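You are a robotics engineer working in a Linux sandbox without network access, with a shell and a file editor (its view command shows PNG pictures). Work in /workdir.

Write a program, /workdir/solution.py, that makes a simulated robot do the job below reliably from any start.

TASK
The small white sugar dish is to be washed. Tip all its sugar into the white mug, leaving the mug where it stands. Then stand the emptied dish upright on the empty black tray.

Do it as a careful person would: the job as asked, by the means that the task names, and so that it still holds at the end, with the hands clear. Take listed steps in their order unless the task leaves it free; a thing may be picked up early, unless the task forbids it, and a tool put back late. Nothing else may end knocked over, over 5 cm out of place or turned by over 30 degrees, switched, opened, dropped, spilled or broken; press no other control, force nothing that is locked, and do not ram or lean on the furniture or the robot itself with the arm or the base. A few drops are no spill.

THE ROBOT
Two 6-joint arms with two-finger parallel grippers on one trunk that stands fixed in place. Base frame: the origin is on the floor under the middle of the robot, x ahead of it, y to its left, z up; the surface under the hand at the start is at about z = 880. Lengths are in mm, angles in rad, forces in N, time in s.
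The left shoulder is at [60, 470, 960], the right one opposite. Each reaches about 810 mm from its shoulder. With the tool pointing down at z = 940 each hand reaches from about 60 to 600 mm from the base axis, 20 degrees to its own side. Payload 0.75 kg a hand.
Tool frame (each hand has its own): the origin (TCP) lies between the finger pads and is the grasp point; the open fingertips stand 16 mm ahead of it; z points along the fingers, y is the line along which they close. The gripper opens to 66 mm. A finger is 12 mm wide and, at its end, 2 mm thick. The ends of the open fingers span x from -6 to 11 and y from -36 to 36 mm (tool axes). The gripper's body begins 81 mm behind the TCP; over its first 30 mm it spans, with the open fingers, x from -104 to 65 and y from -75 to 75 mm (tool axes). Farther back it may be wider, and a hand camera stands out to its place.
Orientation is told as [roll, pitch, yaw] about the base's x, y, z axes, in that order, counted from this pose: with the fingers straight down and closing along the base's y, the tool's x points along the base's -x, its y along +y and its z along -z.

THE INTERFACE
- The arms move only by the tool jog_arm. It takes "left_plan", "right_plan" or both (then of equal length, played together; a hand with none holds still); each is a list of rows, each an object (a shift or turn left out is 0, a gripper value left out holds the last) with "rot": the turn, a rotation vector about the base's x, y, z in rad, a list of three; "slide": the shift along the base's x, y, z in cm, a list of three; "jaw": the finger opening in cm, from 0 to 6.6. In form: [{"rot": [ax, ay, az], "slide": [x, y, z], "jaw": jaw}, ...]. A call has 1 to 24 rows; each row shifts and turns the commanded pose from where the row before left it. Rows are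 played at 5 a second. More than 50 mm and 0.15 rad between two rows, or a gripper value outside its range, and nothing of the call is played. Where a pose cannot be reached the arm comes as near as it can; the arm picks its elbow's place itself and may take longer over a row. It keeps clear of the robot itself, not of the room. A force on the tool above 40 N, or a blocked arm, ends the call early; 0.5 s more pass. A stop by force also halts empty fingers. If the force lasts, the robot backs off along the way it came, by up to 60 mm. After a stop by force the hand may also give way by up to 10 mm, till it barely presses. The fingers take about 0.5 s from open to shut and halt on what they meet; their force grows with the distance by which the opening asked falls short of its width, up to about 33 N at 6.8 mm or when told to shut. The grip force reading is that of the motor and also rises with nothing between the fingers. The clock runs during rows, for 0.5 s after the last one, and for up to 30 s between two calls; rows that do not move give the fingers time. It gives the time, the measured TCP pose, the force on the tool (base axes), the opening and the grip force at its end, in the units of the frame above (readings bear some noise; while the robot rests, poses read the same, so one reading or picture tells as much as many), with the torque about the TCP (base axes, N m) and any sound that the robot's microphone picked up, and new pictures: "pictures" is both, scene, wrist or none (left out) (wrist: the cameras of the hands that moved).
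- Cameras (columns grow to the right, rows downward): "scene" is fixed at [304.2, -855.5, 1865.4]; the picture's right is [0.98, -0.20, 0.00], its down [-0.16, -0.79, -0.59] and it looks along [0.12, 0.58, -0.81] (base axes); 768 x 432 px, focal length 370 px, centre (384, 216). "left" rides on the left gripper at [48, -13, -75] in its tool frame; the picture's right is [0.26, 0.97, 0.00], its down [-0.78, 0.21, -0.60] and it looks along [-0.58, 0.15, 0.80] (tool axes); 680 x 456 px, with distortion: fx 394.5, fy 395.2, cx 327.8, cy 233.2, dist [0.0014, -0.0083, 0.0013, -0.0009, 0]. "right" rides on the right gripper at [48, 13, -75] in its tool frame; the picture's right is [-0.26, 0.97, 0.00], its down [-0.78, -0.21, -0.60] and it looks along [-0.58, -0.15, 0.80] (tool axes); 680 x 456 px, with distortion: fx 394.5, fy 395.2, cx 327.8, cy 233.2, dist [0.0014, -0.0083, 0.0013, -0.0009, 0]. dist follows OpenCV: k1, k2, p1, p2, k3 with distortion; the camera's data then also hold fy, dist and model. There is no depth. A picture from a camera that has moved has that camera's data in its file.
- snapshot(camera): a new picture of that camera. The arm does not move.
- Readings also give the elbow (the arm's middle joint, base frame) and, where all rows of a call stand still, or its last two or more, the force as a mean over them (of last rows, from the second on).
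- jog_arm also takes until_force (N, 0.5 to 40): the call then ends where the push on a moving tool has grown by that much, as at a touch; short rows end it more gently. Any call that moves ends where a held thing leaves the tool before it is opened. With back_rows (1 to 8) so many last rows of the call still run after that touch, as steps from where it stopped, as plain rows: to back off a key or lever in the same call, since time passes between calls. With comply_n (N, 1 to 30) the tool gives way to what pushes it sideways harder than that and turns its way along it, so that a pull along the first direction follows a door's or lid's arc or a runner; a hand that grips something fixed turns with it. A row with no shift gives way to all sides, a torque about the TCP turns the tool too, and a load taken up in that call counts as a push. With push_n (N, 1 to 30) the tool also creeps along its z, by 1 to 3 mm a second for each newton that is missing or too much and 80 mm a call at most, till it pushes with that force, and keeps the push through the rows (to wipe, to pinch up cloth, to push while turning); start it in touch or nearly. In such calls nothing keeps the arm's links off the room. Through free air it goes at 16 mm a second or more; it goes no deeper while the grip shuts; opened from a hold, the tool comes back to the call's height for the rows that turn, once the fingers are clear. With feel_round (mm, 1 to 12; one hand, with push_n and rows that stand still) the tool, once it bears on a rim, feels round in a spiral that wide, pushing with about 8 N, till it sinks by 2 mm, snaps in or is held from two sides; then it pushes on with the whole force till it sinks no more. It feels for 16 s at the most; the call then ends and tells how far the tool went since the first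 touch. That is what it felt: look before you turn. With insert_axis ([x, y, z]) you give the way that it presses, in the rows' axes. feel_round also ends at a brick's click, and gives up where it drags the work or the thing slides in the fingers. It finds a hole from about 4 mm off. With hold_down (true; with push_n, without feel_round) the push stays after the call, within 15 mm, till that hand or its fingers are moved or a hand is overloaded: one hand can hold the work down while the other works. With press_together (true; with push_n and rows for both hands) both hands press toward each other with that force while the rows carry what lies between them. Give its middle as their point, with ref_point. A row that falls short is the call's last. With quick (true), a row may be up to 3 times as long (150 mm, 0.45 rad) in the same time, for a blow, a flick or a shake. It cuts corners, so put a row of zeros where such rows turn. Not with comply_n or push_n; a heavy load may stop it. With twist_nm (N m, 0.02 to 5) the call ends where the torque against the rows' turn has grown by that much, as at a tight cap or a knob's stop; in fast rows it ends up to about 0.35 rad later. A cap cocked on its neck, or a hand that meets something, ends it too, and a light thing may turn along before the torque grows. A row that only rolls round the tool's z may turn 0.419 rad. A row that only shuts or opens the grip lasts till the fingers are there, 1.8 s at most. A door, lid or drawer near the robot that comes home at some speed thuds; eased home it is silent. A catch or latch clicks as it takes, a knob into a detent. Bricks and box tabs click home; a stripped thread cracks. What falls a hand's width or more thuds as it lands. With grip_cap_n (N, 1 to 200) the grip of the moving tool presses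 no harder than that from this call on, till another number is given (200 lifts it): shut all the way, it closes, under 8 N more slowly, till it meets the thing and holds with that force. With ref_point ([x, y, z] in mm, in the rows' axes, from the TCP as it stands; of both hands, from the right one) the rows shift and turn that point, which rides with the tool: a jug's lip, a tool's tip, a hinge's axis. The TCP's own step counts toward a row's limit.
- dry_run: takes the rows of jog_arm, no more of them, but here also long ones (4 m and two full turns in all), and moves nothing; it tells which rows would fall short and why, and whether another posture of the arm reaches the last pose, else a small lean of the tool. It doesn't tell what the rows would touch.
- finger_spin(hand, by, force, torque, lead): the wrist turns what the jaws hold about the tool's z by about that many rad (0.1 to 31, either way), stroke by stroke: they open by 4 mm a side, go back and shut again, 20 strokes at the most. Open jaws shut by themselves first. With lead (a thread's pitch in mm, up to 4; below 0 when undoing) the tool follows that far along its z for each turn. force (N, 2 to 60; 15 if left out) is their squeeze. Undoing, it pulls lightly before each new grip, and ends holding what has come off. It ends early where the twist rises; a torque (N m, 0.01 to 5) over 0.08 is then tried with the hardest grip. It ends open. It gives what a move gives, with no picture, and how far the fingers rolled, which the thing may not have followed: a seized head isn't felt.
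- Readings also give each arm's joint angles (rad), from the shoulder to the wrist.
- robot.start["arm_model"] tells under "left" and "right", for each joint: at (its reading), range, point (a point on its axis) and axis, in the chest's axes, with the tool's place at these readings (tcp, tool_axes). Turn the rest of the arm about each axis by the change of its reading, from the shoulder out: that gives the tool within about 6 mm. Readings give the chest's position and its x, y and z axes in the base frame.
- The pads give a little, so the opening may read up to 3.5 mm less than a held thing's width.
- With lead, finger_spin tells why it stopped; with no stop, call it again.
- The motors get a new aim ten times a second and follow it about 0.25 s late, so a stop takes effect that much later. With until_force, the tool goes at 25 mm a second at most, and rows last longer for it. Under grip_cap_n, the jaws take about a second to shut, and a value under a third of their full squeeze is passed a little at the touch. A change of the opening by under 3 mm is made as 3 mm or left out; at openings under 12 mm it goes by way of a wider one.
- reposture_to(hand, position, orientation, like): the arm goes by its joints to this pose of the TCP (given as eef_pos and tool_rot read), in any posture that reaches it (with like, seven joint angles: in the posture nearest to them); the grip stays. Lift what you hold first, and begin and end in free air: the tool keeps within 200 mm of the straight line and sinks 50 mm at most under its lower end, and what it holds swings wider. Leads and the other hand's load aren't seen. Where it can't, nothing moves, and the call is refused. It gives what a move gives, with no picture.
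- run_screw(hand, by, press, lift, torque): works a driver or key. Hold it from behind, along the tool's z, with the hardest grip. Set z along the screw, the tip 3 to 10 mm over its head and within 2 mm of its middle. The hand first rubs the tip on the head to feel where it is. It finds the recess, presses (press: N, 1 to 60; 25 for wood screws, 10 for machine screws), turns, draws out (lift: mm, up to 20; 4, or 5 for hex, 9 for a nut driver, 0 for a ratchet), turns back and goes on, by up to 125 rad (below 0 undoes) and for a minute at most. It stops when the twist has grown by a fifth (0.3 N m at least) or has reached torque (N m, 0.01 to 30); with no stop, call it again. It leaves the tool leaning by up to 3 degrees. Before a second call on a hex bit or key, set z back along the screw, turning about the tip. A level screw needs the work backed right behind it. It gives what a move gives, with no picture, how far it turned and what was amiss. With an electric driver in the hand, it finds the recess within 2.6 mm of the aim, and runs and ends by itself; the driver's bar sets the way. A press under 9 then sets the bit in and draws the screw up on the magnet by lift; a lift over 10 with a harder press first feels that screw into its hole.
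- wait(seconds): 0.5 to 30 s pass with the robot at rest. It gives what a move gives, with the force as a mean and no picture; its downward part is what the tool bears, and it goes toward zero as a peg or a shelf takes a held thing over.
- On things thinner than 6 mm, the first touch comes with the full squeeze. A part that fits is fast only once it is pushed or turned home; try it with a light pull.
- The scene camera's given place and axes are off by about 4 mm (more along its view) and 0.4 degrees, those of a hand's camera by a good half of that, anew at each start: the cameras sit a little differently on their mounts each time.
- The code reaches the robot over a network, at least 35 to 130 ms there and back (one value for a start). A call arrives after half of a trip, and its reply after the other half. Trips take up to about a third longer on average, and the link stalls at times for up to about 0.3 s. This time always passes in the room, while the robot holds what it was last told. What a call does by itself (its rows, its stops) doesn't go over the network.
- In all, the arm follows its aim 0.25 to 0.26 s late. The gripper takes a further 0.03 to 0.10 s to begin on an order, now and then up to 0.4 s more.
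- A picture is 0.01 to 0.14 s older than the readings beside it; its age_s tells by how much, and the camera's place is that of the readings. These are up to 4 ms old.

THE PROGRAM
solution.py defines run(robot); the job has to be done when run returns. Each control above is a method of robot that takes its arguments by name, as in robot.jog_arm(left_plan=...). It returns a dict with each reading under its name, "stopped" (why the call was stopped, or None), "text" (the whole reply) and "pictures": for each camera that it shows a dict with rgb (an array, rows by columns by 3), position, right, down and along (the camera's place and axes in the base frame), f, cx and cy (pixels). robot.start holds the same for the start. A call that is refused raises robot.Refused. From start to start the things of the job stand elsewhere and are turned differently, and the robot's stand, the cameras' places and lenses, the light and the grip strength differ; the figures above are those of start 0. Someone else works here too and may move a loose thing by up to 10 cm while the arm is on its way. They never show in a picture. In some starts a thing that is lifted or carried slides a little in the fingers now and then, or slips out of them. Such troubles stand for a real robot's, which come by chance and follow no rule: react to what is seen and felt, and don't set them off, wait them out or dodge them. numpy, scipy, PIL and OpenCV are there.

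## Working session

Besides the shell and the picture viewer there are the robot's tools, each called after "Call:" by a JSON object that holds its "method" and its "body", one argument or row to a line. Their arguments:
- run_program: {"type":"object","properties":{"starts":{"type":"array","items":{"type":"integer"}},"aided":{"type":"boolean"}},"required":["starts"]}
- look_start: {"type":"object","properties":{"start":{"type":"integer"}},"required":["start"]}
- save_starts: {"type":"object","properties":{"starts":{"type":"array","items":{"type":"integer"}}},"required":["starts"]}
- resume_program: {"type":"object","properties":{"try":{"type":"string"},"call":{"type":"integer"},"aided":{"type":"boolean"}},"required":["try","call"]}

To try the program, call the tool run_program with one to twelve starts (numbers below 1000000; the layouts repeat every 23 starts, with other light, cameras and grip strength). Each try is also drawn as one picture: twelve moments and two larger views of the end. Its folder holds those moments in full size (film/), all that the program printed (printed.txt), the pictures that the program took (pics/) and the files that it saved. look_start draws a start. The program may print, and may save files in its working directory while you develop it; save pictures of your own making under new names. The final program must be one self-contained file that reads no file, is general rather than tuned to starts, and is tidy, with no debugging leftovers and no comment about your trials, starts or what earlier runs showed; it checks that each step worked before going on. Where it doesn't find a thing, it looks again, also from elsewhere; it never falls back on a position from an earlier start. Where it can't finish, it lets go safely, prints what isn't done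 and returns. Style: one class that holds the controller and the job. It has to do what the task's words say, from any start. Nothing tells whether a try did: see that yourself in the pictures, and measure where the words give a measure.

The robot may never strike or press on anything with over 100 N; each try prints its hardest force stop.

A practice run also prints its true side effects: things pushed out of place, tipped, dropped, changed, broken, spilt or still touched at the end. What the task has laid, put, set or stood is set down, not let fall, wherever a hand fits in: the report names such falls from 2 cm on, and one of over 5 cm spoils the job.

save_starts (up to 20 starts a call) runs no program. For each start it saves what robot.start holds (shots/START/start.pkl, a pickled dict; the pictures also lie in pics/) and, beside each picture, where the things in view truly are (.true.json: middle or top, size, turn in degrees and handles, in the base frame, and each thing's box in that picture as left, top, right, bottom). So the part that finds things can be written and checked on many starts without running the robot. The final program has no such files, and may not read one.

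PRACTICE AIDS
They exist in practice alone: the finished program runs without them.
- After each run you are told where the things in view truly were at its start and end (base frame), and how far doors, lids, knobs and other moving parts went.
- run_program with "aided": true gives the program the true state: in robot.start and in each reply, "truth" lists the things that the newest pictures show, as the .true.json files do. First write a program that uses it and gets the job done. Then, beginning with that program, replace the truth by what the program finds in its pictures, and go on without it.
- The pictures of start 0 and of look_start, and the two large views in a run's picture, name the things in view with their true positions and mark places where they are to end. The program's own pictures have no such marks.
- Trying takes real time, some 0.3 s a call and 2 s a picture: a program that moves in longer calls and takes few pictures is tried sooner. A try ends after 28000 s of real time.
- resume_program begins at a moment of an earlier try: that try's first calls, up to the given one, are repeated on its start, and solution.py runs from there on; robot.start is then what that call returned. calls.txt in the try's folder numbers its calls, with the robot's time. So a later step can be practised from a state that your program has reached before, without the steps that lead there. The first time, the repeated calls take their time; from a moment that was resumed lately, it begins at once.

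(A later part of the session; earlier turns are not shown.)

```bash
cd /workdir && sed -n 305,660p dev/main.py
```

```text
    def unhidden(self, view, wanted=None):
        """Mask of the pixels where neither the robot nor another vessel can hide the wanted thing."""
        eye = inverse(self.camera(view))
        pieces = list(view.robot)
        for thing in self.seen - {wanted}:
            rim = self.rim(thing, motors=view.motors)
            if wanted in self.seen:
                behind = self.rim(wanted, motors=view.motors)
                if np.linalg.norm((eye @ rim)[:3, 3]) > np.linalg.norm((eye @ behind)[:3, 3]):
                    continue
            pieces.append(carry(rim, body_points(SHAPES[thing])))
        hidden = np.zeros(view.grey.shape, np.uint8)
        for piece in pieces:
            points = carry(eye, piece)
            if np.mean(points[:, 2] > 0) > 0.7:
                corners = np.clip(pixels_of(view, points), -5000, 5000).astype(np.int32)
                cv2.fillConvexPoly(hidden, cv2.convexHull(corners), 1)
        hidden = cv2.dilate(hidden, np.ones((5, 5) if view.name == "scene" else (11, 11)))
        hidden[:3] = hidden[-3:] = hidden[:, :3] = hidden[:, -3:] = 1
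        return 1 - hidden.astype(np.float32)

    def plan_view(self, view, images, height, middle, reach, pitch, yaw=0.0):
        """The images as seen from straight above on a level plane, and the places of their cells."""
        steps = np.arange(-reach, reach + 1e-6, pitch)
        cells = np.stack(np.meshgrid(steps, steps, [0], indexing="ij"), -1)[:, :, 0]
        places = carry(pose(turn(Z * yaw), (middle[0], middle[1], height)), cells)
        pixels = pixels_of(view, carry(inverse(self.camera(view)), places)).astype(np.float32)
        return [cv2.remap(image, pixels[..., 0], pixels[..., 1], cv2.INTER_LINEAR, borderMode=cv2.BORDER_REPLICATE)
                for image in images], places

    # ------------------------------------------------------------------ rims

    def ring_candidates(self, view, thing, middle, reach, lift=0.0):
        """Places, best first, where a bright ring of the thing's size lies at its height."""
        shape, pitch = SHAPES[thing], 1.5
        radius, flank = shape.radius - shape.band / 2, shape.band / 2 + 3.6
        (grey, clear), places = self.plan_view(view, [view.log, self.unhidden(view, thing)],
                                               self.table() + lift + shape.height, middle, reach + 55, pitch)
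        grey = cv2.GaussianBlur(grey, (0, 0), 0.7)
        margin = int(55 / pitch)

        def at(image, offset):
            i, j = margin + np.rint(offset[:2] / pitch).astype(int)
            return image[i:i + len(image) - 2 * margin, j:j + len(image) - 2 * margin]

        total = count = 0
        for spoke in spokes(40):
            crest, shown = at(grey, spoke * radius), at(clear, spoke * radius)
            outer = np.tanh((crest - at(grey, spoke * (radius + flank))) / 0.15)
            inner = np.tanh((crest - at(grey, spoke * (radius - flank))) / 0.1)
            total, count = total + shown * (0.55 * outer + 0.45 * inner), count + shown
        score = total / np.maximum(count, 28)
        peaks = np.argwhere((score == cv2.dilate(score, np.ones((15, 15)))) & (score > 0.3))
        peaks = sorted(peaks, key=lambda peak: -score[tuple(peak)])[:5]
        return [(score[tuple(peak)], places[tuple(peak + margin)]) for peak in peaks]

    def rim_edges(self, view, thing, state):
        """Points on the rim's outer and inner edge in the picture, as two closed curves."""
        shape = SHAPES[thing]
        frame = inverse(self.camera(view, state)) @ self.rim(thing, state, view.motors)
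        rings = np.array([shape.radius, shape.radius - shape.band])[:, None, None] * spokes(120)
        return pixels_of(view, carry(frame, rings))

    @staticmethod
    def outward(curves):
        along = np.roll(curves, -1, -2) - np.roll(curves, 1, -2)
        normal = along[..., ::-1] * [1, -1] / (np.linalg.norm(along, axis=-1, keepdims=True) + 1e-9)
        return normal * np.sign(np.sum((curves - curves.mean(-2, keepdims=True)) * normal))

    def align_rim(self, view, thing, clear):
        """The likely state whose rim runs best along the picture's edges."""
        curves, slope = jacobian(lambda state: self.rim_edges(view, thing, state), self.state)
        normal = self.outward(curves)
        near = np.all((curves > -40) & (curves < np.array(view.grey.shape[::-1]) + 40), axis=-1)
        if near.sum() < 20:
            return None
        band = np.median(np.linalg.norm(curves[0] - curves[1], axis=1)[near[0] | near[1]])
        curves, slope, normal = curves[near], slope[near], normal[near]
        root = np.linalg.cholesky(self.covariance + 1e-12 * np.eye(len(self.state)))
        modes = np.linalg.svd(np.einsum("na,nas->ns", normal, slope) @ root, full_matrices=False)[2][:5]
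        basis = root @ modes.T
        motion = (slope @ basis).reshape(-1, 5)

        smooth = cv2.GaussianBlur(view.log, (0, 0), max(0.6, band / 10))
        gy, gx = np.gradient(smooth)
        double = np.column_stack([normal[:, 0] ** 2 - normal[:, 1] ** 2, 2 * normal[:, 0] * normal[:, 1]])
        elite, spread = np.zeros((1, 5)), 1.3
        for blur in np.array([3, 2, 1.3, 1]) * max(0.9, band / 6):
            a, b, energy = (cv2.GaussianBlur(part, (0, 0), blur)
                            for part in (gx * gx - gy * gy, 2 * gx * gy, gx * gx + gy * gy))
            scale = clear / (energy + (0.03 / blur) ** 2)
            a, b = a * scale, b * scale
            trials = elite[self.random.integers(len(elite), size=4000)] + spread * self.random.normal(size=(4000, 5))
            trials = np.vstack([elite, trials])
            moved = np.rint(curves + (trials @ motion.T).reshape(len(trials), -1, 2)).astype(int)
            u, v = np.clip(moved[..., 0], 0, a.shape[1] - 1), np.clip(moved[..., 1], 0, a.shape[0] - 1)
            score = (a[v, u] * double[:, 0] + b[v, u] * double[:, 1]).mean(1) - 0.002 * np.sum(trials ** 2, axis=1)
            elite, spread = trials[np.argsort(-score)[:25]], spread * 0.35
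        return self.state + basis @ elite[0]

    def fit_rim(self, view, thing):
        """Fit the state to the thing's rim in one picture; the estimate itself stays as it is."""
        shape = SHAPES[thing]
        clear = self.unhidden(view, thing)
        state = self.align_rim(view, thing, clear)
        if state is None:
            return None
        held = thing == "dish" and view.name == self.holder
        radii = np.array([shape.radius, shape.radius - shape.band])[:, None]
        information = np.linalg.inv(self.covariance)
        for reach in (1.6, 1.0, 0.7, 0.5):
            curves = self.rim_edges(view, thing, state)
            normal = self.outward(curves)
            band = np.abs(np.sum((curves[0] - curves[1]) * normal[0], axis=1))
            shown = sample(clear, curves) > 0.99
            if shown.sum() < 24:
                return None
            width = reach * np.clip(0.45 * band, 2.2, 6)
            offsets = np.arange(-13, 13.1, 0.25)
            profile = sample(view.grey, curves[:, :, None] + offsets[:, None] * normal[:, :, None])
            profile = uniform_filter1d(profile, 3, axis=1, mode="wrap")
            rise = 4 * gaussian_filter1d(profile, 3, axis=2, order=1) * np.array([-1, 1])[:, None, None]
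            rise = np.abs(rise) if held else rise
            peak = (rise >= np.roll(rise, 1, 2)) & (rise >= np.roll(rise, -1, 2))
            rise = rise * peak * (np.abs(offsets) <= width[:, None])
            found = curves + offsets[rise.argmax(2)][..., None] * normal
            contrast = rise.max(2) / (sample(view.grey, found) + 20)
            weight = shown * np.clip((contrast - 0.006) / 0.02, 0, 1)
            rays = rays_of(view, np.clip(found, -100, 900)).reshape(2, -1, 3)

            def misses(trial):
                eye = inverse(self.rim(thing, trial, view.motors)) @ self.camera(view, trial)
                slant = rays @ eye[:3, :3].T
                hit = eye[:2, 3] - slant[..., :2] * eye[2, 3] / slant[..., 2:]
                return ((np.linalg.norm(hit, axis=-1) - radii) * band / shape.band).ravel()

            noise = 0.5 + 0.03 * np.median(band[shown[0] | shown[1]])
            for _ in range(2):
                miss, slope = jacobian(misses, state)
                trust = weight.ravel() / (1 + (miss / (2.5 * reach * noise)) ** 2) / (8 * noise ** 2)
                # Blur widens or narrows a rim as a whole, so its size is trusted less than its place.
                pull = np.diag(trust) - np.outer(trust, trust) / (trust.sum() + 1 / 0.35 ** 2)
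                total = information + slope.T @ pull @ slope
                state = state - np.linalg.solve(total, information @ (state - self.state) + slope.T @ pull @ miss)
        agree = (weight.ravel() > 0.3) & (np.abs(misses(state)) < 1.6 * noise)
        change = state - self.state
        return SimpleNamespace(state=state, covariance=np.linalg.inv(total), shown=shown.mean(),
                               match=agree.sum() / shown.sum(), surprise=np.sqrt(change @ information @ change))

    def adopt(self, fit, least_shown):
        good = fit is not None and fit.shown >= least_shown and fit.match > 0.5 and fit.surprise < 5
        if good:
            self.state, self.covariance = fit.state, fit.covariance
        return good

    def sight(self, view, thing):
        """Measure a standing thing in one picture, wherever it has gone; false where it doesn't show."""
        known = thing in self.seen
        middle, reach = (self.place(thing), 150) if known else (WORK_MIDDLE, 400)
        lift = self.state[self.slot[thing]][2]
        rings = [place for score, place in self.ring_candidates(view, thing, middle, reach, lift) if score > 0.62]
        if known:
            fit = self.fit_rim(view, thing)
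            if fit and rings:
                rays = carry(inverse(self.camera(view)), rings)
                fitted = (inverse(self.camera(view, fit.state)) @ self.rim(thing, fit.state))[:3, 3]
                if np.linalg.norm(rays / rays[:, 2:] * fitted[2] - fitted, axis=1).min() > 6:
                    fit = None
            if self.adopt(fit, 0.25):
                return True
        for place in rings[:2]:
            before = self.state.copy(), self.covariance.copy()
            self.restart(thing, [*place[:2], lift], [25, 25, 0.5])
            if self.adopt(self.fit_rim(view, thing), 0.6):
                self.seen.add(thing)
                return True
            self.state, self.covariance = before
        return False

    def sight_all(self, view):
        """The standing things that this picture shows."""
        return {thing for thing in ("mug", "dish") if not (thing == "dish" and self.holder) and self.sight(view, thing)}

    def track_seat(self, view):
        """Follow the dish's seat in the fingers, in which it may have slid."""
        self.loosen("seat", [1.5, 0.5, 1.5, 0.02, 0.03])
        return self.adopt(self.fit_rim(view, "dish"), 0.08)

    def graininess(self, view):
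        """Share of the dish's visible inside that is rough with grains."""
        shape = SHAPES["dish"]
        eye = inverse(self.rim("dish", motors=view.motors)) @ self.camera(view)
        rows, columns = np.mgrid[:view.grey.shape[0]:3, :view.grey.shape[1]:3].reshape(2, -1)
        slant = rays_of(view, np.column_stack([columns, rows]).astype(float)) @ eye[:3, :3].T
        hit = eye[:2, 3] - slant[:, :2] * eye[2, 3] / np.minimum(slant[:, 2:], -1e-3)
        clear = cv2.erode(self.unhidden(view, "dish"), np.ones((15, 15)))
        inside = (np.linalg.norm(hit, axis=1) < shape.radius - 8) & (clear[rows, columns] > 0)
        gy, gx = np.gradient(cv2.GaussianBlur(view.log, (0, 0), 1.3))
        xx, xy, yy = (cv2.GaussianBlur(part, (0, 0), 4) for part in (gx * gx, gx * gy, gy * gy))
        weakest = np.sqrt(np.maximum((xx + yy) / 2 - np.hypot((xx - yy) / 2, xy), 0))
        return np.sum(weakest[rows, columns][inside] > 0.012) / max(inside.sum(), 1)

    # ------------------------------------------------------------------ the tray and the table

    def tray_match(self, views, middle, reach):
        """Score and frame of the best dark rectangle of the tray's size."""
        pitch, best = 5, (0, None)
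        half = np.rint(TRAY_SIZE / 2 / pitch).astype(int)
        images = [[cv2.GaussianBlur(view.log, (0, 0), 0.6 if view.name == "scene" else 1.5), self.unhidden(view)]
                  for view in views]
        for yaw in np.radians(np.arange(0, 180, 4)):
            total, count = np.zeros(2)
            plans = [self.plan_view(view, pair, self.table() + 0.7 * TRAY_RIM, middle, reach + 200, pitch, yaw)
                     for view, pair in zip(views, images)]
            for axis, sign in product((0, 1), (1, -1)):
                step, shown = 0, 0
                for (grey, clear), _ in plans:
                    inner, outer = (np.min([np.roll(grey, -sign * k, axis) for k in band], 0)
                                    for band in ((-3, -2, -1), (3, 4)))
                    visible = np.roll(clear, 3 * sign, axis) * np.roll(clear, -4 * sign, axis)
                    step, shown = step + visible * np.tanh((outer - inner) / 0.3), shown + visible
                length = 2 * half[1 - axis] - 7
                side = [np.roll(uniform_filter1d(part / np.maximum(shown, 1), length, 1 - axis), -sign * half[axis], axis)
                        for part in (step, shown)]
                total, count = total + side[0] / 4, count + side[1] / 4
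            score = (total / np.maximum(count, 0.8))[40:-40, 40:-40]
            peak = np.unravel_index(score.argmax(), score.shape)
            if score[peak] > best[0]:
                best = score[peak], pose(turn(Z * yaw), plans[0][1][40:-40, 40:-40][peak])
        return best

    def sight_tray(self, views):
        """Find the tray near its last place or before either arm; true where it shows."""
        areas = [(self.tray[:3, 3], 150)] if self.tray is not None else [
            (arm.shoulder + X * 370, 260) for arm in self.arms.values()]
        score, frame = max((self.tray_match(views, *area) for area in areas), key=lambda match: match[0])
        if score > 0.72:
            self.tray = frame
        return score > 0.72

    def dish_on_tray(self):
        offset = carry(inverse(self.tray), self.place("dish"))[:2]
        return np.all(np.abs(offset) < TRAY_SIZE / 2 - SHAPES["dish"].radius - 25)

    def bare_share(self, view, spots):
        """For each spot, how much of the table round it looks as plain as the table round the dish."""
        (rgb, clear), places = self.plan_view(view, [cv2.GaussianBlur(view.rgb, (0, 0), 1), self.unhidden(view)],
                                              self.table(), self.place("dish"), 330, 6)
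        colour, shown = np.log(rgb + 12), clear > 0.99

        def around(spot, radius):
            return np.linalg.norm(places[..., :2] - spot[:2], axis=-1) < radius

        sampled = shown & around(self.place("dish"), 130)
        if not sampled.any():
            return np.full(len(spots), 0.5)
        change = colour - np.median(colour[sampled], axis=0)
        plain = (np.ptp(change, axis=-1) < 0.13) & (np.abs(change.mean(-1) + 0.1) < 0.45)
        rating = np.where(shown, plain, 0.85)
        return np.array([rating[around(spot, 60)].mean() for spot in spots])

    # ------------------------------------------------------------------ planning

    def outline(self, hand):
        """Points on the hand and on what it holds, in the tool's frame."""
        if hand != self.holder:
            return HAND_POINTS
        return np.vstack([HAND_POINTS, carry(self.seat(), body_points(SHAPES["dish"]))])

    def joint_room(self, hand, tools):
        q = np.array([self.motors_for(hand, tool) for tool in tools])
        if len(q) > 1 and np.abs(np.diff(q, axis=0)).max() > 1.5:
            return -1.0
        return min((q - self.arms[hand].low).min(), (self.arms[hand].high - q).min())

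    def ease(self, hand, tools, points=HAND_POINTS):
        """1 where these poses keep well off the joints' limits, the mug and the table; 0 where they touch one."""
        ease = min(self.joint_room(hand, tools) / 0.12, 1)
        if ease > 0 and "mug" in self.seen:
            cloud = np.vstack([carry(tool, points) for tool in tools]) - self.place("mug")
            radius, height, mug = np.hypot(cloud[:, 0], cloud[:, 1]), cloud[:, 2], SHAPES["mug"]
            gaps = [np.hypot(np.maximum(radius - reach, 0), np.maximum(height + depth, 0)).min()
                    for reach, depth in MUG_ENVELOPE]
            ease = min(ease, min(gaps) / 25, (height.min() + mug.height + 25) / 25)
        return ease

    def drawn_in(self, hand, tool):
        """The pose, drawn toward the shoulder by as much as the arm is too short for it."""
        wrist = tool[:3, 3] - tool[:3, 2] * self.arms[hand].hand - self.arms[hand].shoulder
        most = np.sqrt(max(WRIST_REACH ** 2 - wrist[2] ** 2, 1))
        return shifted(tool, wrist * (X + Y) * min(0, most / np.hypot(*wrist[:2]) - 1))

    def raised(self, hand, tool, points=None):
        """The pose above this one from which the hand and its load pass over the mug."""
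        lift = self.table() + CRUISE - carry(tool, self.outline(hand) if points is None else points)[:, 2].min()
        return self.drawn_in(hand, shifted(tool, Z * lift)) if lift > 0 else tool

    def sweep(self, hand, start, end):
        """Poses from one to another, round the shoulder."""
        first, last = (self.bearing(hand, tool[:3, 3]) for tool in (start, end))

        def facing(angle):
            return pose(turn(Z * angle), self.arms[hand].shoulder)

        near, far = inverse(facing(first)) @ start, inverse(facing(last)) @ end
        shift, spin = gap(near, far)
        count = max(len(line(start, end)), len(line(near, far)))
        return [facing(first + (last - first) * part) @ shifted(near, shift * part, spin * part)
                for part in np.arange(1, count + 1) / count]

    def aimed(self, hand, eye, target):
        """The tool pose from which its camera, at this place, has the target between the fingertips."""
        lens = self.arms[hand].lens
        sight = lens[:3, :3] @ [0, -0.25, 0.97]
        toward = (target - eye) / np.linalg.norm(target - eye)
        rot = (turn(Z * (np.arctan2(toward[1], toward[0]) + np.arctan2(-sight[1], -sight[0])))
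               @ turn(-Y * (np.arccos(-toward[2]) - np.arccos(sight[2]))) @ TOOL_DOWN)
        rot = turn(np.cross(rot @ sight, toward)) @ rot
        return pose(rot, eye - rot @ lens[:3, 3])

    def close_view(self, hand, target, swing, slant):
        """A pose for a close look at a place, from as near to the wanted direction as the arm allows."""
        options = []
        for share, extra in product((1, 0.5, 0), (0, 0.2, 0.4)):
            toward = turn(Z * (self.bearing(hand, target) + share * swing)) @ turn(-Y * (slant + extra)) @ -Z
            tool = self.aimed(hand, target - 240 * toward, target)
            tool = self.raised(hand, tool)
            options.append((self.ease(hand, [tool]) + 0.1 * share - 0.2 * extra, tool))
        return max(options, key=lambda option: option[0])[1]

    def plan_stand(self, hand, place, seat):
        """Ease and tool pose for taking or leaving the dish, upright with its rim at this place."""
        options = []
        loaded = np.vstack([HAND_POINTS, carry(seat, body_points(SHAPES["dish"]))])
        for swing in np.linspace(-1.2, 1.2, 17):
            tool = pose(turn(Z * (self.bearing(hand, place) + swing)), place) @ inverse(seat)
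            hover, lifted = tool @ pose(at=-Z * HOVER), shifted(tool, Z * LIFT_OFF)
            empty = [tool] + line(tool, hover, 35) + line(hover, self.raised(hand, hover, HAND_POINTS), 35)
            top = self.raised(hand, lifted, loaded)
            upright = np.linalg.norm(gap(lifted, top)[0][:2]) < 5
            full = self.ease(hand, line(lifted, top, 25), HAND_POINTS if upright else loaded)
            options.append((min(self.ease(hand, empty), full) - 0.1 * abs(swing), tool))
        return max(options, key=lambda option: option[0])

    def plan_pass(self, hand, place, seat, view):
        """A bare spot for the dish, near its place, that both hands reach."""
        spots = [place + spoke * distance for distance in (50, 80, 110, 145, 185, 230) for spoke in spokes(16)]
        reach = [np.linalg.norm((spot - self.arms[self.worker].shoulder)[:2]) for spot in spots]
        spots = [spot for spot, far in zip(spots, reach) if far < 660]
        best = (0, None)
        for bare, spot in sorted(zip(self.bare_share(view, spots), spots), key=lambda pair: -pair[0]):
            worth = 4 * bare - 2.8 - np.linalg.norm(spot - place) / 600
            if worth > best[0]:
                ease = min(self.plan_stand(self.worker, spot, wall_grip(self.worker))[0],
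                           self.plan_stand(hand, spot, seat)[0])
```

```bash
cd /workdir && cat dev/ba.py; echo ------; cat dev/t12.py; ls runs/009_start1 runs/009_start1/pics | head -60; cat runs/009_start1/printed.txt | head -60
```

```text
import sys; sys.path.insert(0,'/workdir/dev')
from vis import *
from scipy.sparse import lil_matrix
np.set_printoptions(linewidth=200,suppress=True)
def fit_rim(cam,cen,rad):
    P=circ(cen,rad); g=cv2.GaussianBlur(cam.g,(0,0),1.5); gx=cv2.Sobel(g,cv2.CV_32F,1,0); gy=cv2.Sobel(g,cv2.CV_32F,0,1)
    uv=cam.proj(P)
    if not (0<uv.mean(0)[0]<680 and 0<uv.mean(0)[1]<456): return None
    n=normals(uv); sh=np.stack(np.meshgrid(np.arange(-50,51.,1.5),np.arange(-50,51.,1.5)),-1); best=None
    for sc in (0.96,1,1.04):
        u2=uv.mean(0)+(uv-uv.mean(0))*sc
        Q=u2+sh[...,None,:]; S=np.tanh(-(cam.samp(Q,gx)*n[:,0]+cam.samp(Q,gy)*n[:,1])*4).mean(-1)
        i=np.unravel_index(S.argmax(),S.shape)
        if best is None or S[i]>best[0]: best=(S[i],u2+sh[i])
    if best[0]<0.7: return None
    U=best[1]; x=np.zeros(5); C=lambda x: cam.proj(circ(cen+x[:3],rad,ax=[x[3],x[4],1]))
    for w in (4,3,2,2):
        N=normals(U); E,G=edges(cam,U,N,w); W=np.clip(G/0.05,0,1)*(cam.samp(U-3*N)>4)*(cam.samp(U+3*N)>3.9)
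        x=least_squares(lambda x:np.r_[((C(x)-E)*N).sum(1)*W,x[3:]/0.2],x,loss='cauchy',f_scale=0.5,x_scale=[1,1,1,.01,.01]).x; U=C(x)
    W=W*(np.abs(((U-E)*N).sum(1))<1)
    if W.sum()<45: return None
    return E,N,W
def ba(L,h='right'):
    L=[r for r in L if h in r.get('pictures',{})]
    cams=[Cam(r['pictures'][h]) for r in L]; n=len(L)
    sift=cv2.SIFT_create(1500,contrastThreshold=0.02); F=[]
    med=np.percentile([c.rgb.mean(2) for c in cams],85,axis=0); mask=cv2.erode((med>55).astype(np.uint8),np.ones((9,9)))
    for c in cams:
        k,d=sift.detectAndCompute(cv2.cvtColor(c.rgb,cv2.COLOR_RGB2GRAY),mask); F.append((np.array([p.pt for p in k]),d))
    par={}
    def find(a):
        while par.setdefault(a,a)!=a: a=par[a]
        return a
    bf=cv2.BFMatcher(); K=np.array([[cams[0].f[0],0,cams[0].c[0]],[0,cams[0].f[1],cams[0].c[1]],[0,0,1]])
    for i in range(n):
        for j in range(i):
            m=[a for a,b in bf.knnMatch(F[i][1],F[j][1],k=2) if a.distance<0.6*b.distance]
            if len(m)<12: continue
            a=F[i][0][[x.queryIdx for x in m]]; b=F[j][0][[x.trainIdx for x in m]]
            E,ok=cv2.findEssentialMat(a,b,K,cv2.RANSAC,0.999,0.8)
            if ok is None: continue
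            for x,o in zip(m,ok.ravel()):
                if o: par[find((i,x.queryIdx))]=find((j,x.trainIdx))
    T={}
    for a in list(par): T.setdefault(find(a),[]).append(a)
    T=[t for t in T.values() if len(t)>=5 and len({a[0] for a in t})==len(t)]
    X=[];obs=[]
    for t in T:
        A=np.zeros((3,3));b=np.zeros(3);D=[]
        for i,k in t:
            d=cams[i].R@unit(np.r_[(F[i][0][k]-cams[i].c)/cams[i].f,1]); P=np.eye(3)-np.outer(d,d); A+=P; b+=P@cams[i].pos; D.append(d)
        if np.linalg.eigvalsh(A)[0]/len(t)<0.0004: continue
        x=np.linalg.solve(A,b)
        if max(np.linalg.norm(cams[i].proj(x)-F[i][0][k]) for i,k in t)>30 or x[2]>1000: continue
        obs+=[(i,len(X),*F[i][0][k]) for i,k in t]; X.append(x)
    X=np.array(X); obs=np.array(obs); ci=obs[:,0].astype(int); pi=obs[:,1].astype(int)
    rims=[]
    for i,(r,c) in enumerate(zip(L,cams)):
        for k,(nm,z,rad) in enumerate((('sugar dish',925,43.5),('mug',968,37.3))):
            cen=np.r_[true_xy(r,nm),z]; f=fit_rim(c,cen,rad)
            if f: rims.append((i,k,cen,rad)+f)
    print(len(X),'points',len(obs),'obs',len(rims),'rims')
    tcp=[np.array(r[h+'_eef_pos']) for r in L]
    def pose(x,i): D=rv(x[6*i+3:6*i+6]/300); return D@cams[i].R,tcp[i]+D@(cams[i].pos-tcp[i])+x[6*i:6*i+3]
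    def res(x):
        P=x[6*n+2:].reshape(-1,3); o=np.zeros((len(obs),2)); ps=[pose(x,i) for i in range(n)]
        for i in range(n): s=ci==i; o[s]=cams[i].proj(P[pi[s]],*ps[i])-obs[s,2:]
        return np.concatenate([o.ravel()]+[((cams[i].proj(circ(cen,rad+x[6*n+k]),*ps[i])-E)*N).sum(1)*W for i,k,cen,rad,E,N,W in rims]+[x[:6*n]/100])
    x=np.r_[np.zeros(6*n+2),X.ravel()]; S=lil_matrix((len(res(x)),len(x)),dtype=int)
    for a in range(len(obs)): S[2*a:2*a+2,6*ci[a]:6*ci[a]+6]=1; S[2*a:2*a+2,6*n+2+3*pi[a]:6*n+5+3*pi[a]]=1
    b=2*len(obs)
    for i,k,*_ in rims: S[b:b+90,6*i:6*i+6]=1; S[b:b+90,6*n+k]=1; b+=90
    for a in range(6*n): S[b+a,a]=1
    from scipy.optimize._numdiff import approx_derivative, group_columns
    from scipy.sparse import diags, identity
    from scipy.sparse.linalg import spsolve
    grp=group_columns(S)
    for it in range(30):
        f=res(x); sc=max(0.7,20*0.7**it); w=1/(1+(f/sc)**2); J=approx_derivative(res,x,method='2-point',abs_step=1e-4,f0=f,sparsity=(S,grp))
        H=J.T@diags(w)@J; x=x-spsolve((H+1e-5*identity(len(x))).tocsc(),J.T@(w*f))
    print('median res',np.median(np.abs(res(x)[:2*len(obs)])),'radii',x[6*n:6*n+2]+[43.5,37.3])
    out=[]
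    for i,r in enumerate(L):
        p,R=tcp[i],rpy(r[h+'_tool_rot']); q=ik(h,p,R,q6(r,h)); p1=p+x[6*i:6*i+3]; R1=rv(x[6*i+3:6*i+6]/300)@R; q1=ik(h,p1,R1,q)
        out.append((r['tag'],q,q1,p1-p,x[6*i+3:6*i+6]/300))
        print(r['tag'].ljust(10),(ci==i).sum(),'dp',(p1-p).round(1),'dr',np.degrees(out[-1][4]).round(1),'dq',((q1-q)*1000).round(0) if q1 is not None else None)
    return out
if __name__=='__main__':
    d=sys.argv[1]; L=pickle.load(open(d+'/log.pkl','rb'))[:int(sys.argv[2])]
    pickle.dump(ba(L),open(d+'/ba.pkl','wb'))
------
import sys,pickle,time; sys.path.insert(0,'/workdir/dev')
from main import *
np.set_printoptions(linewidth=220,suppress=True,precision=0)
class R: pass
r=R(); r.start=pickle.load(open(f'/workdir/shots/1/start.pkl','rb')); J=SugarDishJob(r)
J.restart('mug',[450,-150,0],[1,1,1]); J.holder='right'; J.grip=wall_grip('right'); m=J.place('mug')
for lip in (35,50,65,80,90):
    p=SimpleNamespace(mug=m,yaw=0,lip=turn(-Z*np.radians(lip))@X,start=np.zeros(3)); print('lip',lip)
    for t in (0,25,52,70,85,100,111,121,131):
        T=J.pour_tool(p,t); o=f'  {t:3d} tcp {T[:3,3]-m}'
        for b in HAND_BOXES:
            c=carry(T,box_points(b,10))-m; rr=np.hypot(c[:,0],c[:,1])
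            o+=' | %3.0f %3.0f'%tuple(np.hypot(np.maximum(rr-a,0),np.maximum(c[:,2]-h,0)).min() for a,h in((37,0),(72,-8)))
        c=carry(T@J.seat(),np.vstack([spokes(72)*(43.3-3.8*d/33)-Z*d for d in range(0,34,3)]))-m; rr=np.hypot(c[:,0],c[:,1])
        print(o,'low',(carry(T,HAND_POINTS)[:,2].min()-880).round(),'dish %.0f'%np.hypot(np.maximum(np.abs(rr-35.3)-1.9,0),np.maximum(c[:,2],0)).min())
runs/009_start1:
calls.txt
film
film.png
log.pkl
pics
printed.txt
solution.py

runs/009_start1/pics:
000_left.json
000_left.png
000_right.json
000_right.png
000_scene.json
000_scene.png
004_right.json
004_right.png
006_right.json
006_right.png
009_right.json
009_right.png
011_right.json
011_right.png
014_right.json
014_right.png
016_right.json
016_right.png
019_right.json
019_right.png
021_right.json
021_right.png
024_right.json
024_right.png
026_right.json
026_right.png
029_right.json
029_right.png
031_right.json
031_right.png
034_right.json
034_right.png
036_right.json
036_right.png
040_right.json
040_right.png
043_right.json
043_right.png
047_right.json
047_right.png
050_right.json
050_right.png
052_right.json
052_right.png
055_right.json
055_right.png
057_right.json
057_right.png
060_right.json
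060_right.png
[  0   0.0] survey
[  0   0.0]   scene mug OK  ring1.00 (m1.00 s1.00 u0.3) [ 388.8 -178.2  968.3] err [  5.6 -11.2   0.3] tilt 0.0/0
[  0   0.0]   scene dish OK  ring0.88 (m0.68 s1.00 u0.3) [390.7 -25.7 925.6] err [  4.7 -14.7   0.1] tilt 0.0/0
[  0   0.0]   tray ['scene'] 0.94 [ 455.2 -454.9] [449.0, -453.0, 884.0]
[  0   0.0]   tray ['scene'] 0.47 [708.4 535.1] [449.0, -453.0, 884.0]
[  0   0.0] stand_by left
[  1   4.7]     left n15 at [ 190.6  215.1 1214.7] miss [-0.1 -0.8 -0.3] 0.2 lead [0.1 0.8 0.3] room 0.33 F [4.8, -7.1, 11.9] w 66.0
[  2   8.5]     right n13 at [ 299.7 -256.8 1089.1] miss [-1.3 -0.1 -1.3] 1.1 lead [1.3 0.1 1.3] room 0.17 F [6.9, 10.2, 6.7] w 66.0
[  4  11.7]     right n10 at [ 348.7  -55.1 1044.1] miss [-1.  -0.6 -8.6] 0.6 lead [2.3 0.7 9.9] room 0.45 F [-11.1, -16.5, -9.0] w 66.0
[  6  14.5]     right n8 at [ 383.8 -193.6 1118.5] miss [ 2.1 -0.8  6.4] 0.9 lead [0.1 1.5 3.5] room 0.13 F [-4.8, -4.6, -3.8] w 66.0
[  8  17.2]     right n7 at [ 308.1 -205.8 1079.8] miss [-3.4  0.2 -1.5] 0.7 lead [3.5 1.3 5. ] room 0.26 F [8.6, 11.0, 5.7] w 66.0
[ 10  19.8]     right n7 at [ 328.5  -62.6 1075.5] miss [ 0.7  0.9 -3. ] 0.4 lead [2.9 0.4 7.9] room 0.57 F [-9.7, -15.8, -8.1] w 66.0
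[ 12  24.2]     right n16 at [ 372.9 -227.8 1079.8] miss [ 4.2 -0.5  0.9] 1.1 lead [-1.3  0.8  7.1] room 0.60 F [11.5, 9.7, 5.7] w 66.0
[ 14  27.1]     right n8 at [ 395.6 -244.4 1104.2] miss [-0.6 -0.   1.1] 0.8 lead [-0.7  0.9  5.9] room 0.65 F [-13.3, -5.9, -9.3] w 66.0
[ 16  30.5]     right n11 at [ 391.2  -79.6 1023.7] miss [-4.1 -0.1 -3. ] 0.3 lead [3.4 1.  9. ] room 0.45 F [-14.1, -14.1, -4.0] w 66.0
[ 18  33.1]     right n7 at [ 346.3 -217.2 1109.3] miss [3.9 1.2 3. ] 0.3 lead [-0.5 -0.2  6. ] room 0.58 F [11.0, 10.9, 7.3] w 66.0
[ 20  36.0]     right n8 at [ 380.7 -260.  1110. ] miss [ 0.1 -1.5 -0.3] 0.5 lead [-0.6  1.3  6.3] room 0.66 F [-12.2, -4.3, -9.3] w 66.0
[ 22  39.8]     right n13 at [ 362.9  -67.8 1033.1] miss [-2.5  0.1 -3.1] 1.0 lead [1.9 1.2 9.4] room 0.56 F [-11.9, -15.0, -6.4] w 66.0
[ 24  42.7]     right n8 at [ 386.8 -244.9 1077.5] miss [ 2.4 -1.3  3.1] 1.0 lead [-0.5  2.5  6.3] room 0.65 F [14.7, 7.6, 3.3] w 66.0
[ 26  47.9]     right n20 at [ 360.5 -228.2 1122.3] miss [-1.5  2.2  0.9] 1.4 lead [1.  0.2 5.4] room 0.54 F [10.2, 7.9, 6.7] w 66.0
[ 28  51.5]     right n12 at [ 397.2 -109.  1020.8] miss [ 1.6 -1.2 -3.6] 0.7 lead [-0.5  1.4  9. ] room 0.62 F [-11.3, -8.8, -2.9] w 66.0
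[ 31  59.0]     right n28 at [ 306.7 -152.2 1110.2] miss [-2.   1.4  3.3] 1.4 lead [ 1.5 -0.   5.7] room 0.61 F [-7.6, -12.5, -9.3] w 66.0
[ 33  62.4]     right n11 at [ 353.6 -188.6 1122.7] miss [ 2.1 -0.3 -1.4] 0.8 lead [-0.6  0.3  7.1] room 0.30 F [-11.3, -9.7, -10.7] w 66.0
[ 36  69.4]     right n26 at [ 393.9 -119.3 1053. ] miss [-0.1 -1.4 -0.8] 1.4 lead [-0.5  1.7  7.9] room 0.35 F [-4.2, -4.0, 3.1] w 66.0
[ 38  73.6]     right n15 at [ 271.7 -170.8 1083.9] miss [-2.   1.9  2.5] 0.6 lead [ 1.5 -0.2  5.4] room 0.54 F [-0.1, -11.2, -3.3] w 66.0
[ 40  76.7]     right n9 at [ 332.3 -164.6 1108.1] miss [ 2.3 -0.  -1.3] 0.6 lead [-0.8 -0.2  6.7] room 0.28 F [-8.1, -15.6, -10.2] w 66.0
[ 42  80.3]     right n12 at [ 321.7  -22.9 1033.1] miss [-4.1  0.5 -2.7] 0.9 lead [ 3.3 -0.7  9.5] room 0.30 F [-6.6, -21.9, -6.3] w 66.0
[ 44  84.7]     right n16 at [ 376.7 -187.6 1102.2] miss [5.  1.4 0.1] 0.8 lead [-1.7 -2.1  9.3] room 0.24 F [15.0, 14.3, 10.1] w 66.0
[ 46  88.8]     right n14 at [ 346.9 -262.4 1112.8] miss [-2.3 -3.1  6.5] 0.6 lead [0.5 1.  2.8] room 0.32 F [9.0, 8.6, 7.8] w 66.0
[ 48  91.4]     right n7 at [ 345.  -107.4 1031.8] miss [-2.1 -0.3 -5.1] 0.9 lead [2.7 1.3 7.9] room 0.54 F [-5.0, -9.2, -1.9] w 66.0
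[ 50  94.8]     right n11 at [ 293.8 -168.7 1054.8] miss [-0.5  0.7  1.4] 0.8 lead [3.1 0.6 6.5] room 0.57 F [-2.1, -11.3, -2.8] w 66.0
[ 52  99.7]     right n18 at [ 352.2 -176.  1114.7] miss [ 4.9  0.2 -1.9] 0.7 lead [-1.8  0.4  8.4] room 0.45 F [13.5, 13.4, 9.2] w 66.0
[ 54 103.9]     right n15 at [ 356.9 -103.8 1033.3] miss [-2.1 -1.9  2.1] 0.5 lead [0.4 2.3 6.3] room 0.56 F [-0.3, 1.6, 6.2] w 66.0
[ 56 108.4]     right n16 at [ 333.7 -193.7 1079.4] miss [-0.8  2.9  0.3] 0.6 lead [ 1.1 -0.6  6. ] room 0.84 F [6.9, 12.2, 5.2] w 66.0
[ 58 111.6]     right n10 at [ 338.2 -178.7 1105.7] miss [ 1.8 -0.6  0.3] 0.3 lead [-0.7 -0.1  5.7] room 0.41 F [-9.0, -14.2, -9.9] w 66.0
[ 60 115.2]     right n12 at [ 399.9  -87.2 1021.2] miss [-0.9 -1.4 -4.1] 0.9 lead [0.2 1.4 9.9] room 0.48 F [-12.3, -11.9, -4.3] w 66.0
[ 62 117.9]     right n7 at [ 340.6 -194.  1104.8] miss [-0.9  2.9  3.1] 0.4 lead [ 1.1 -1.6  6.8] room 0.76 F [8.9, 9.7, 2.9] w 66.0
```

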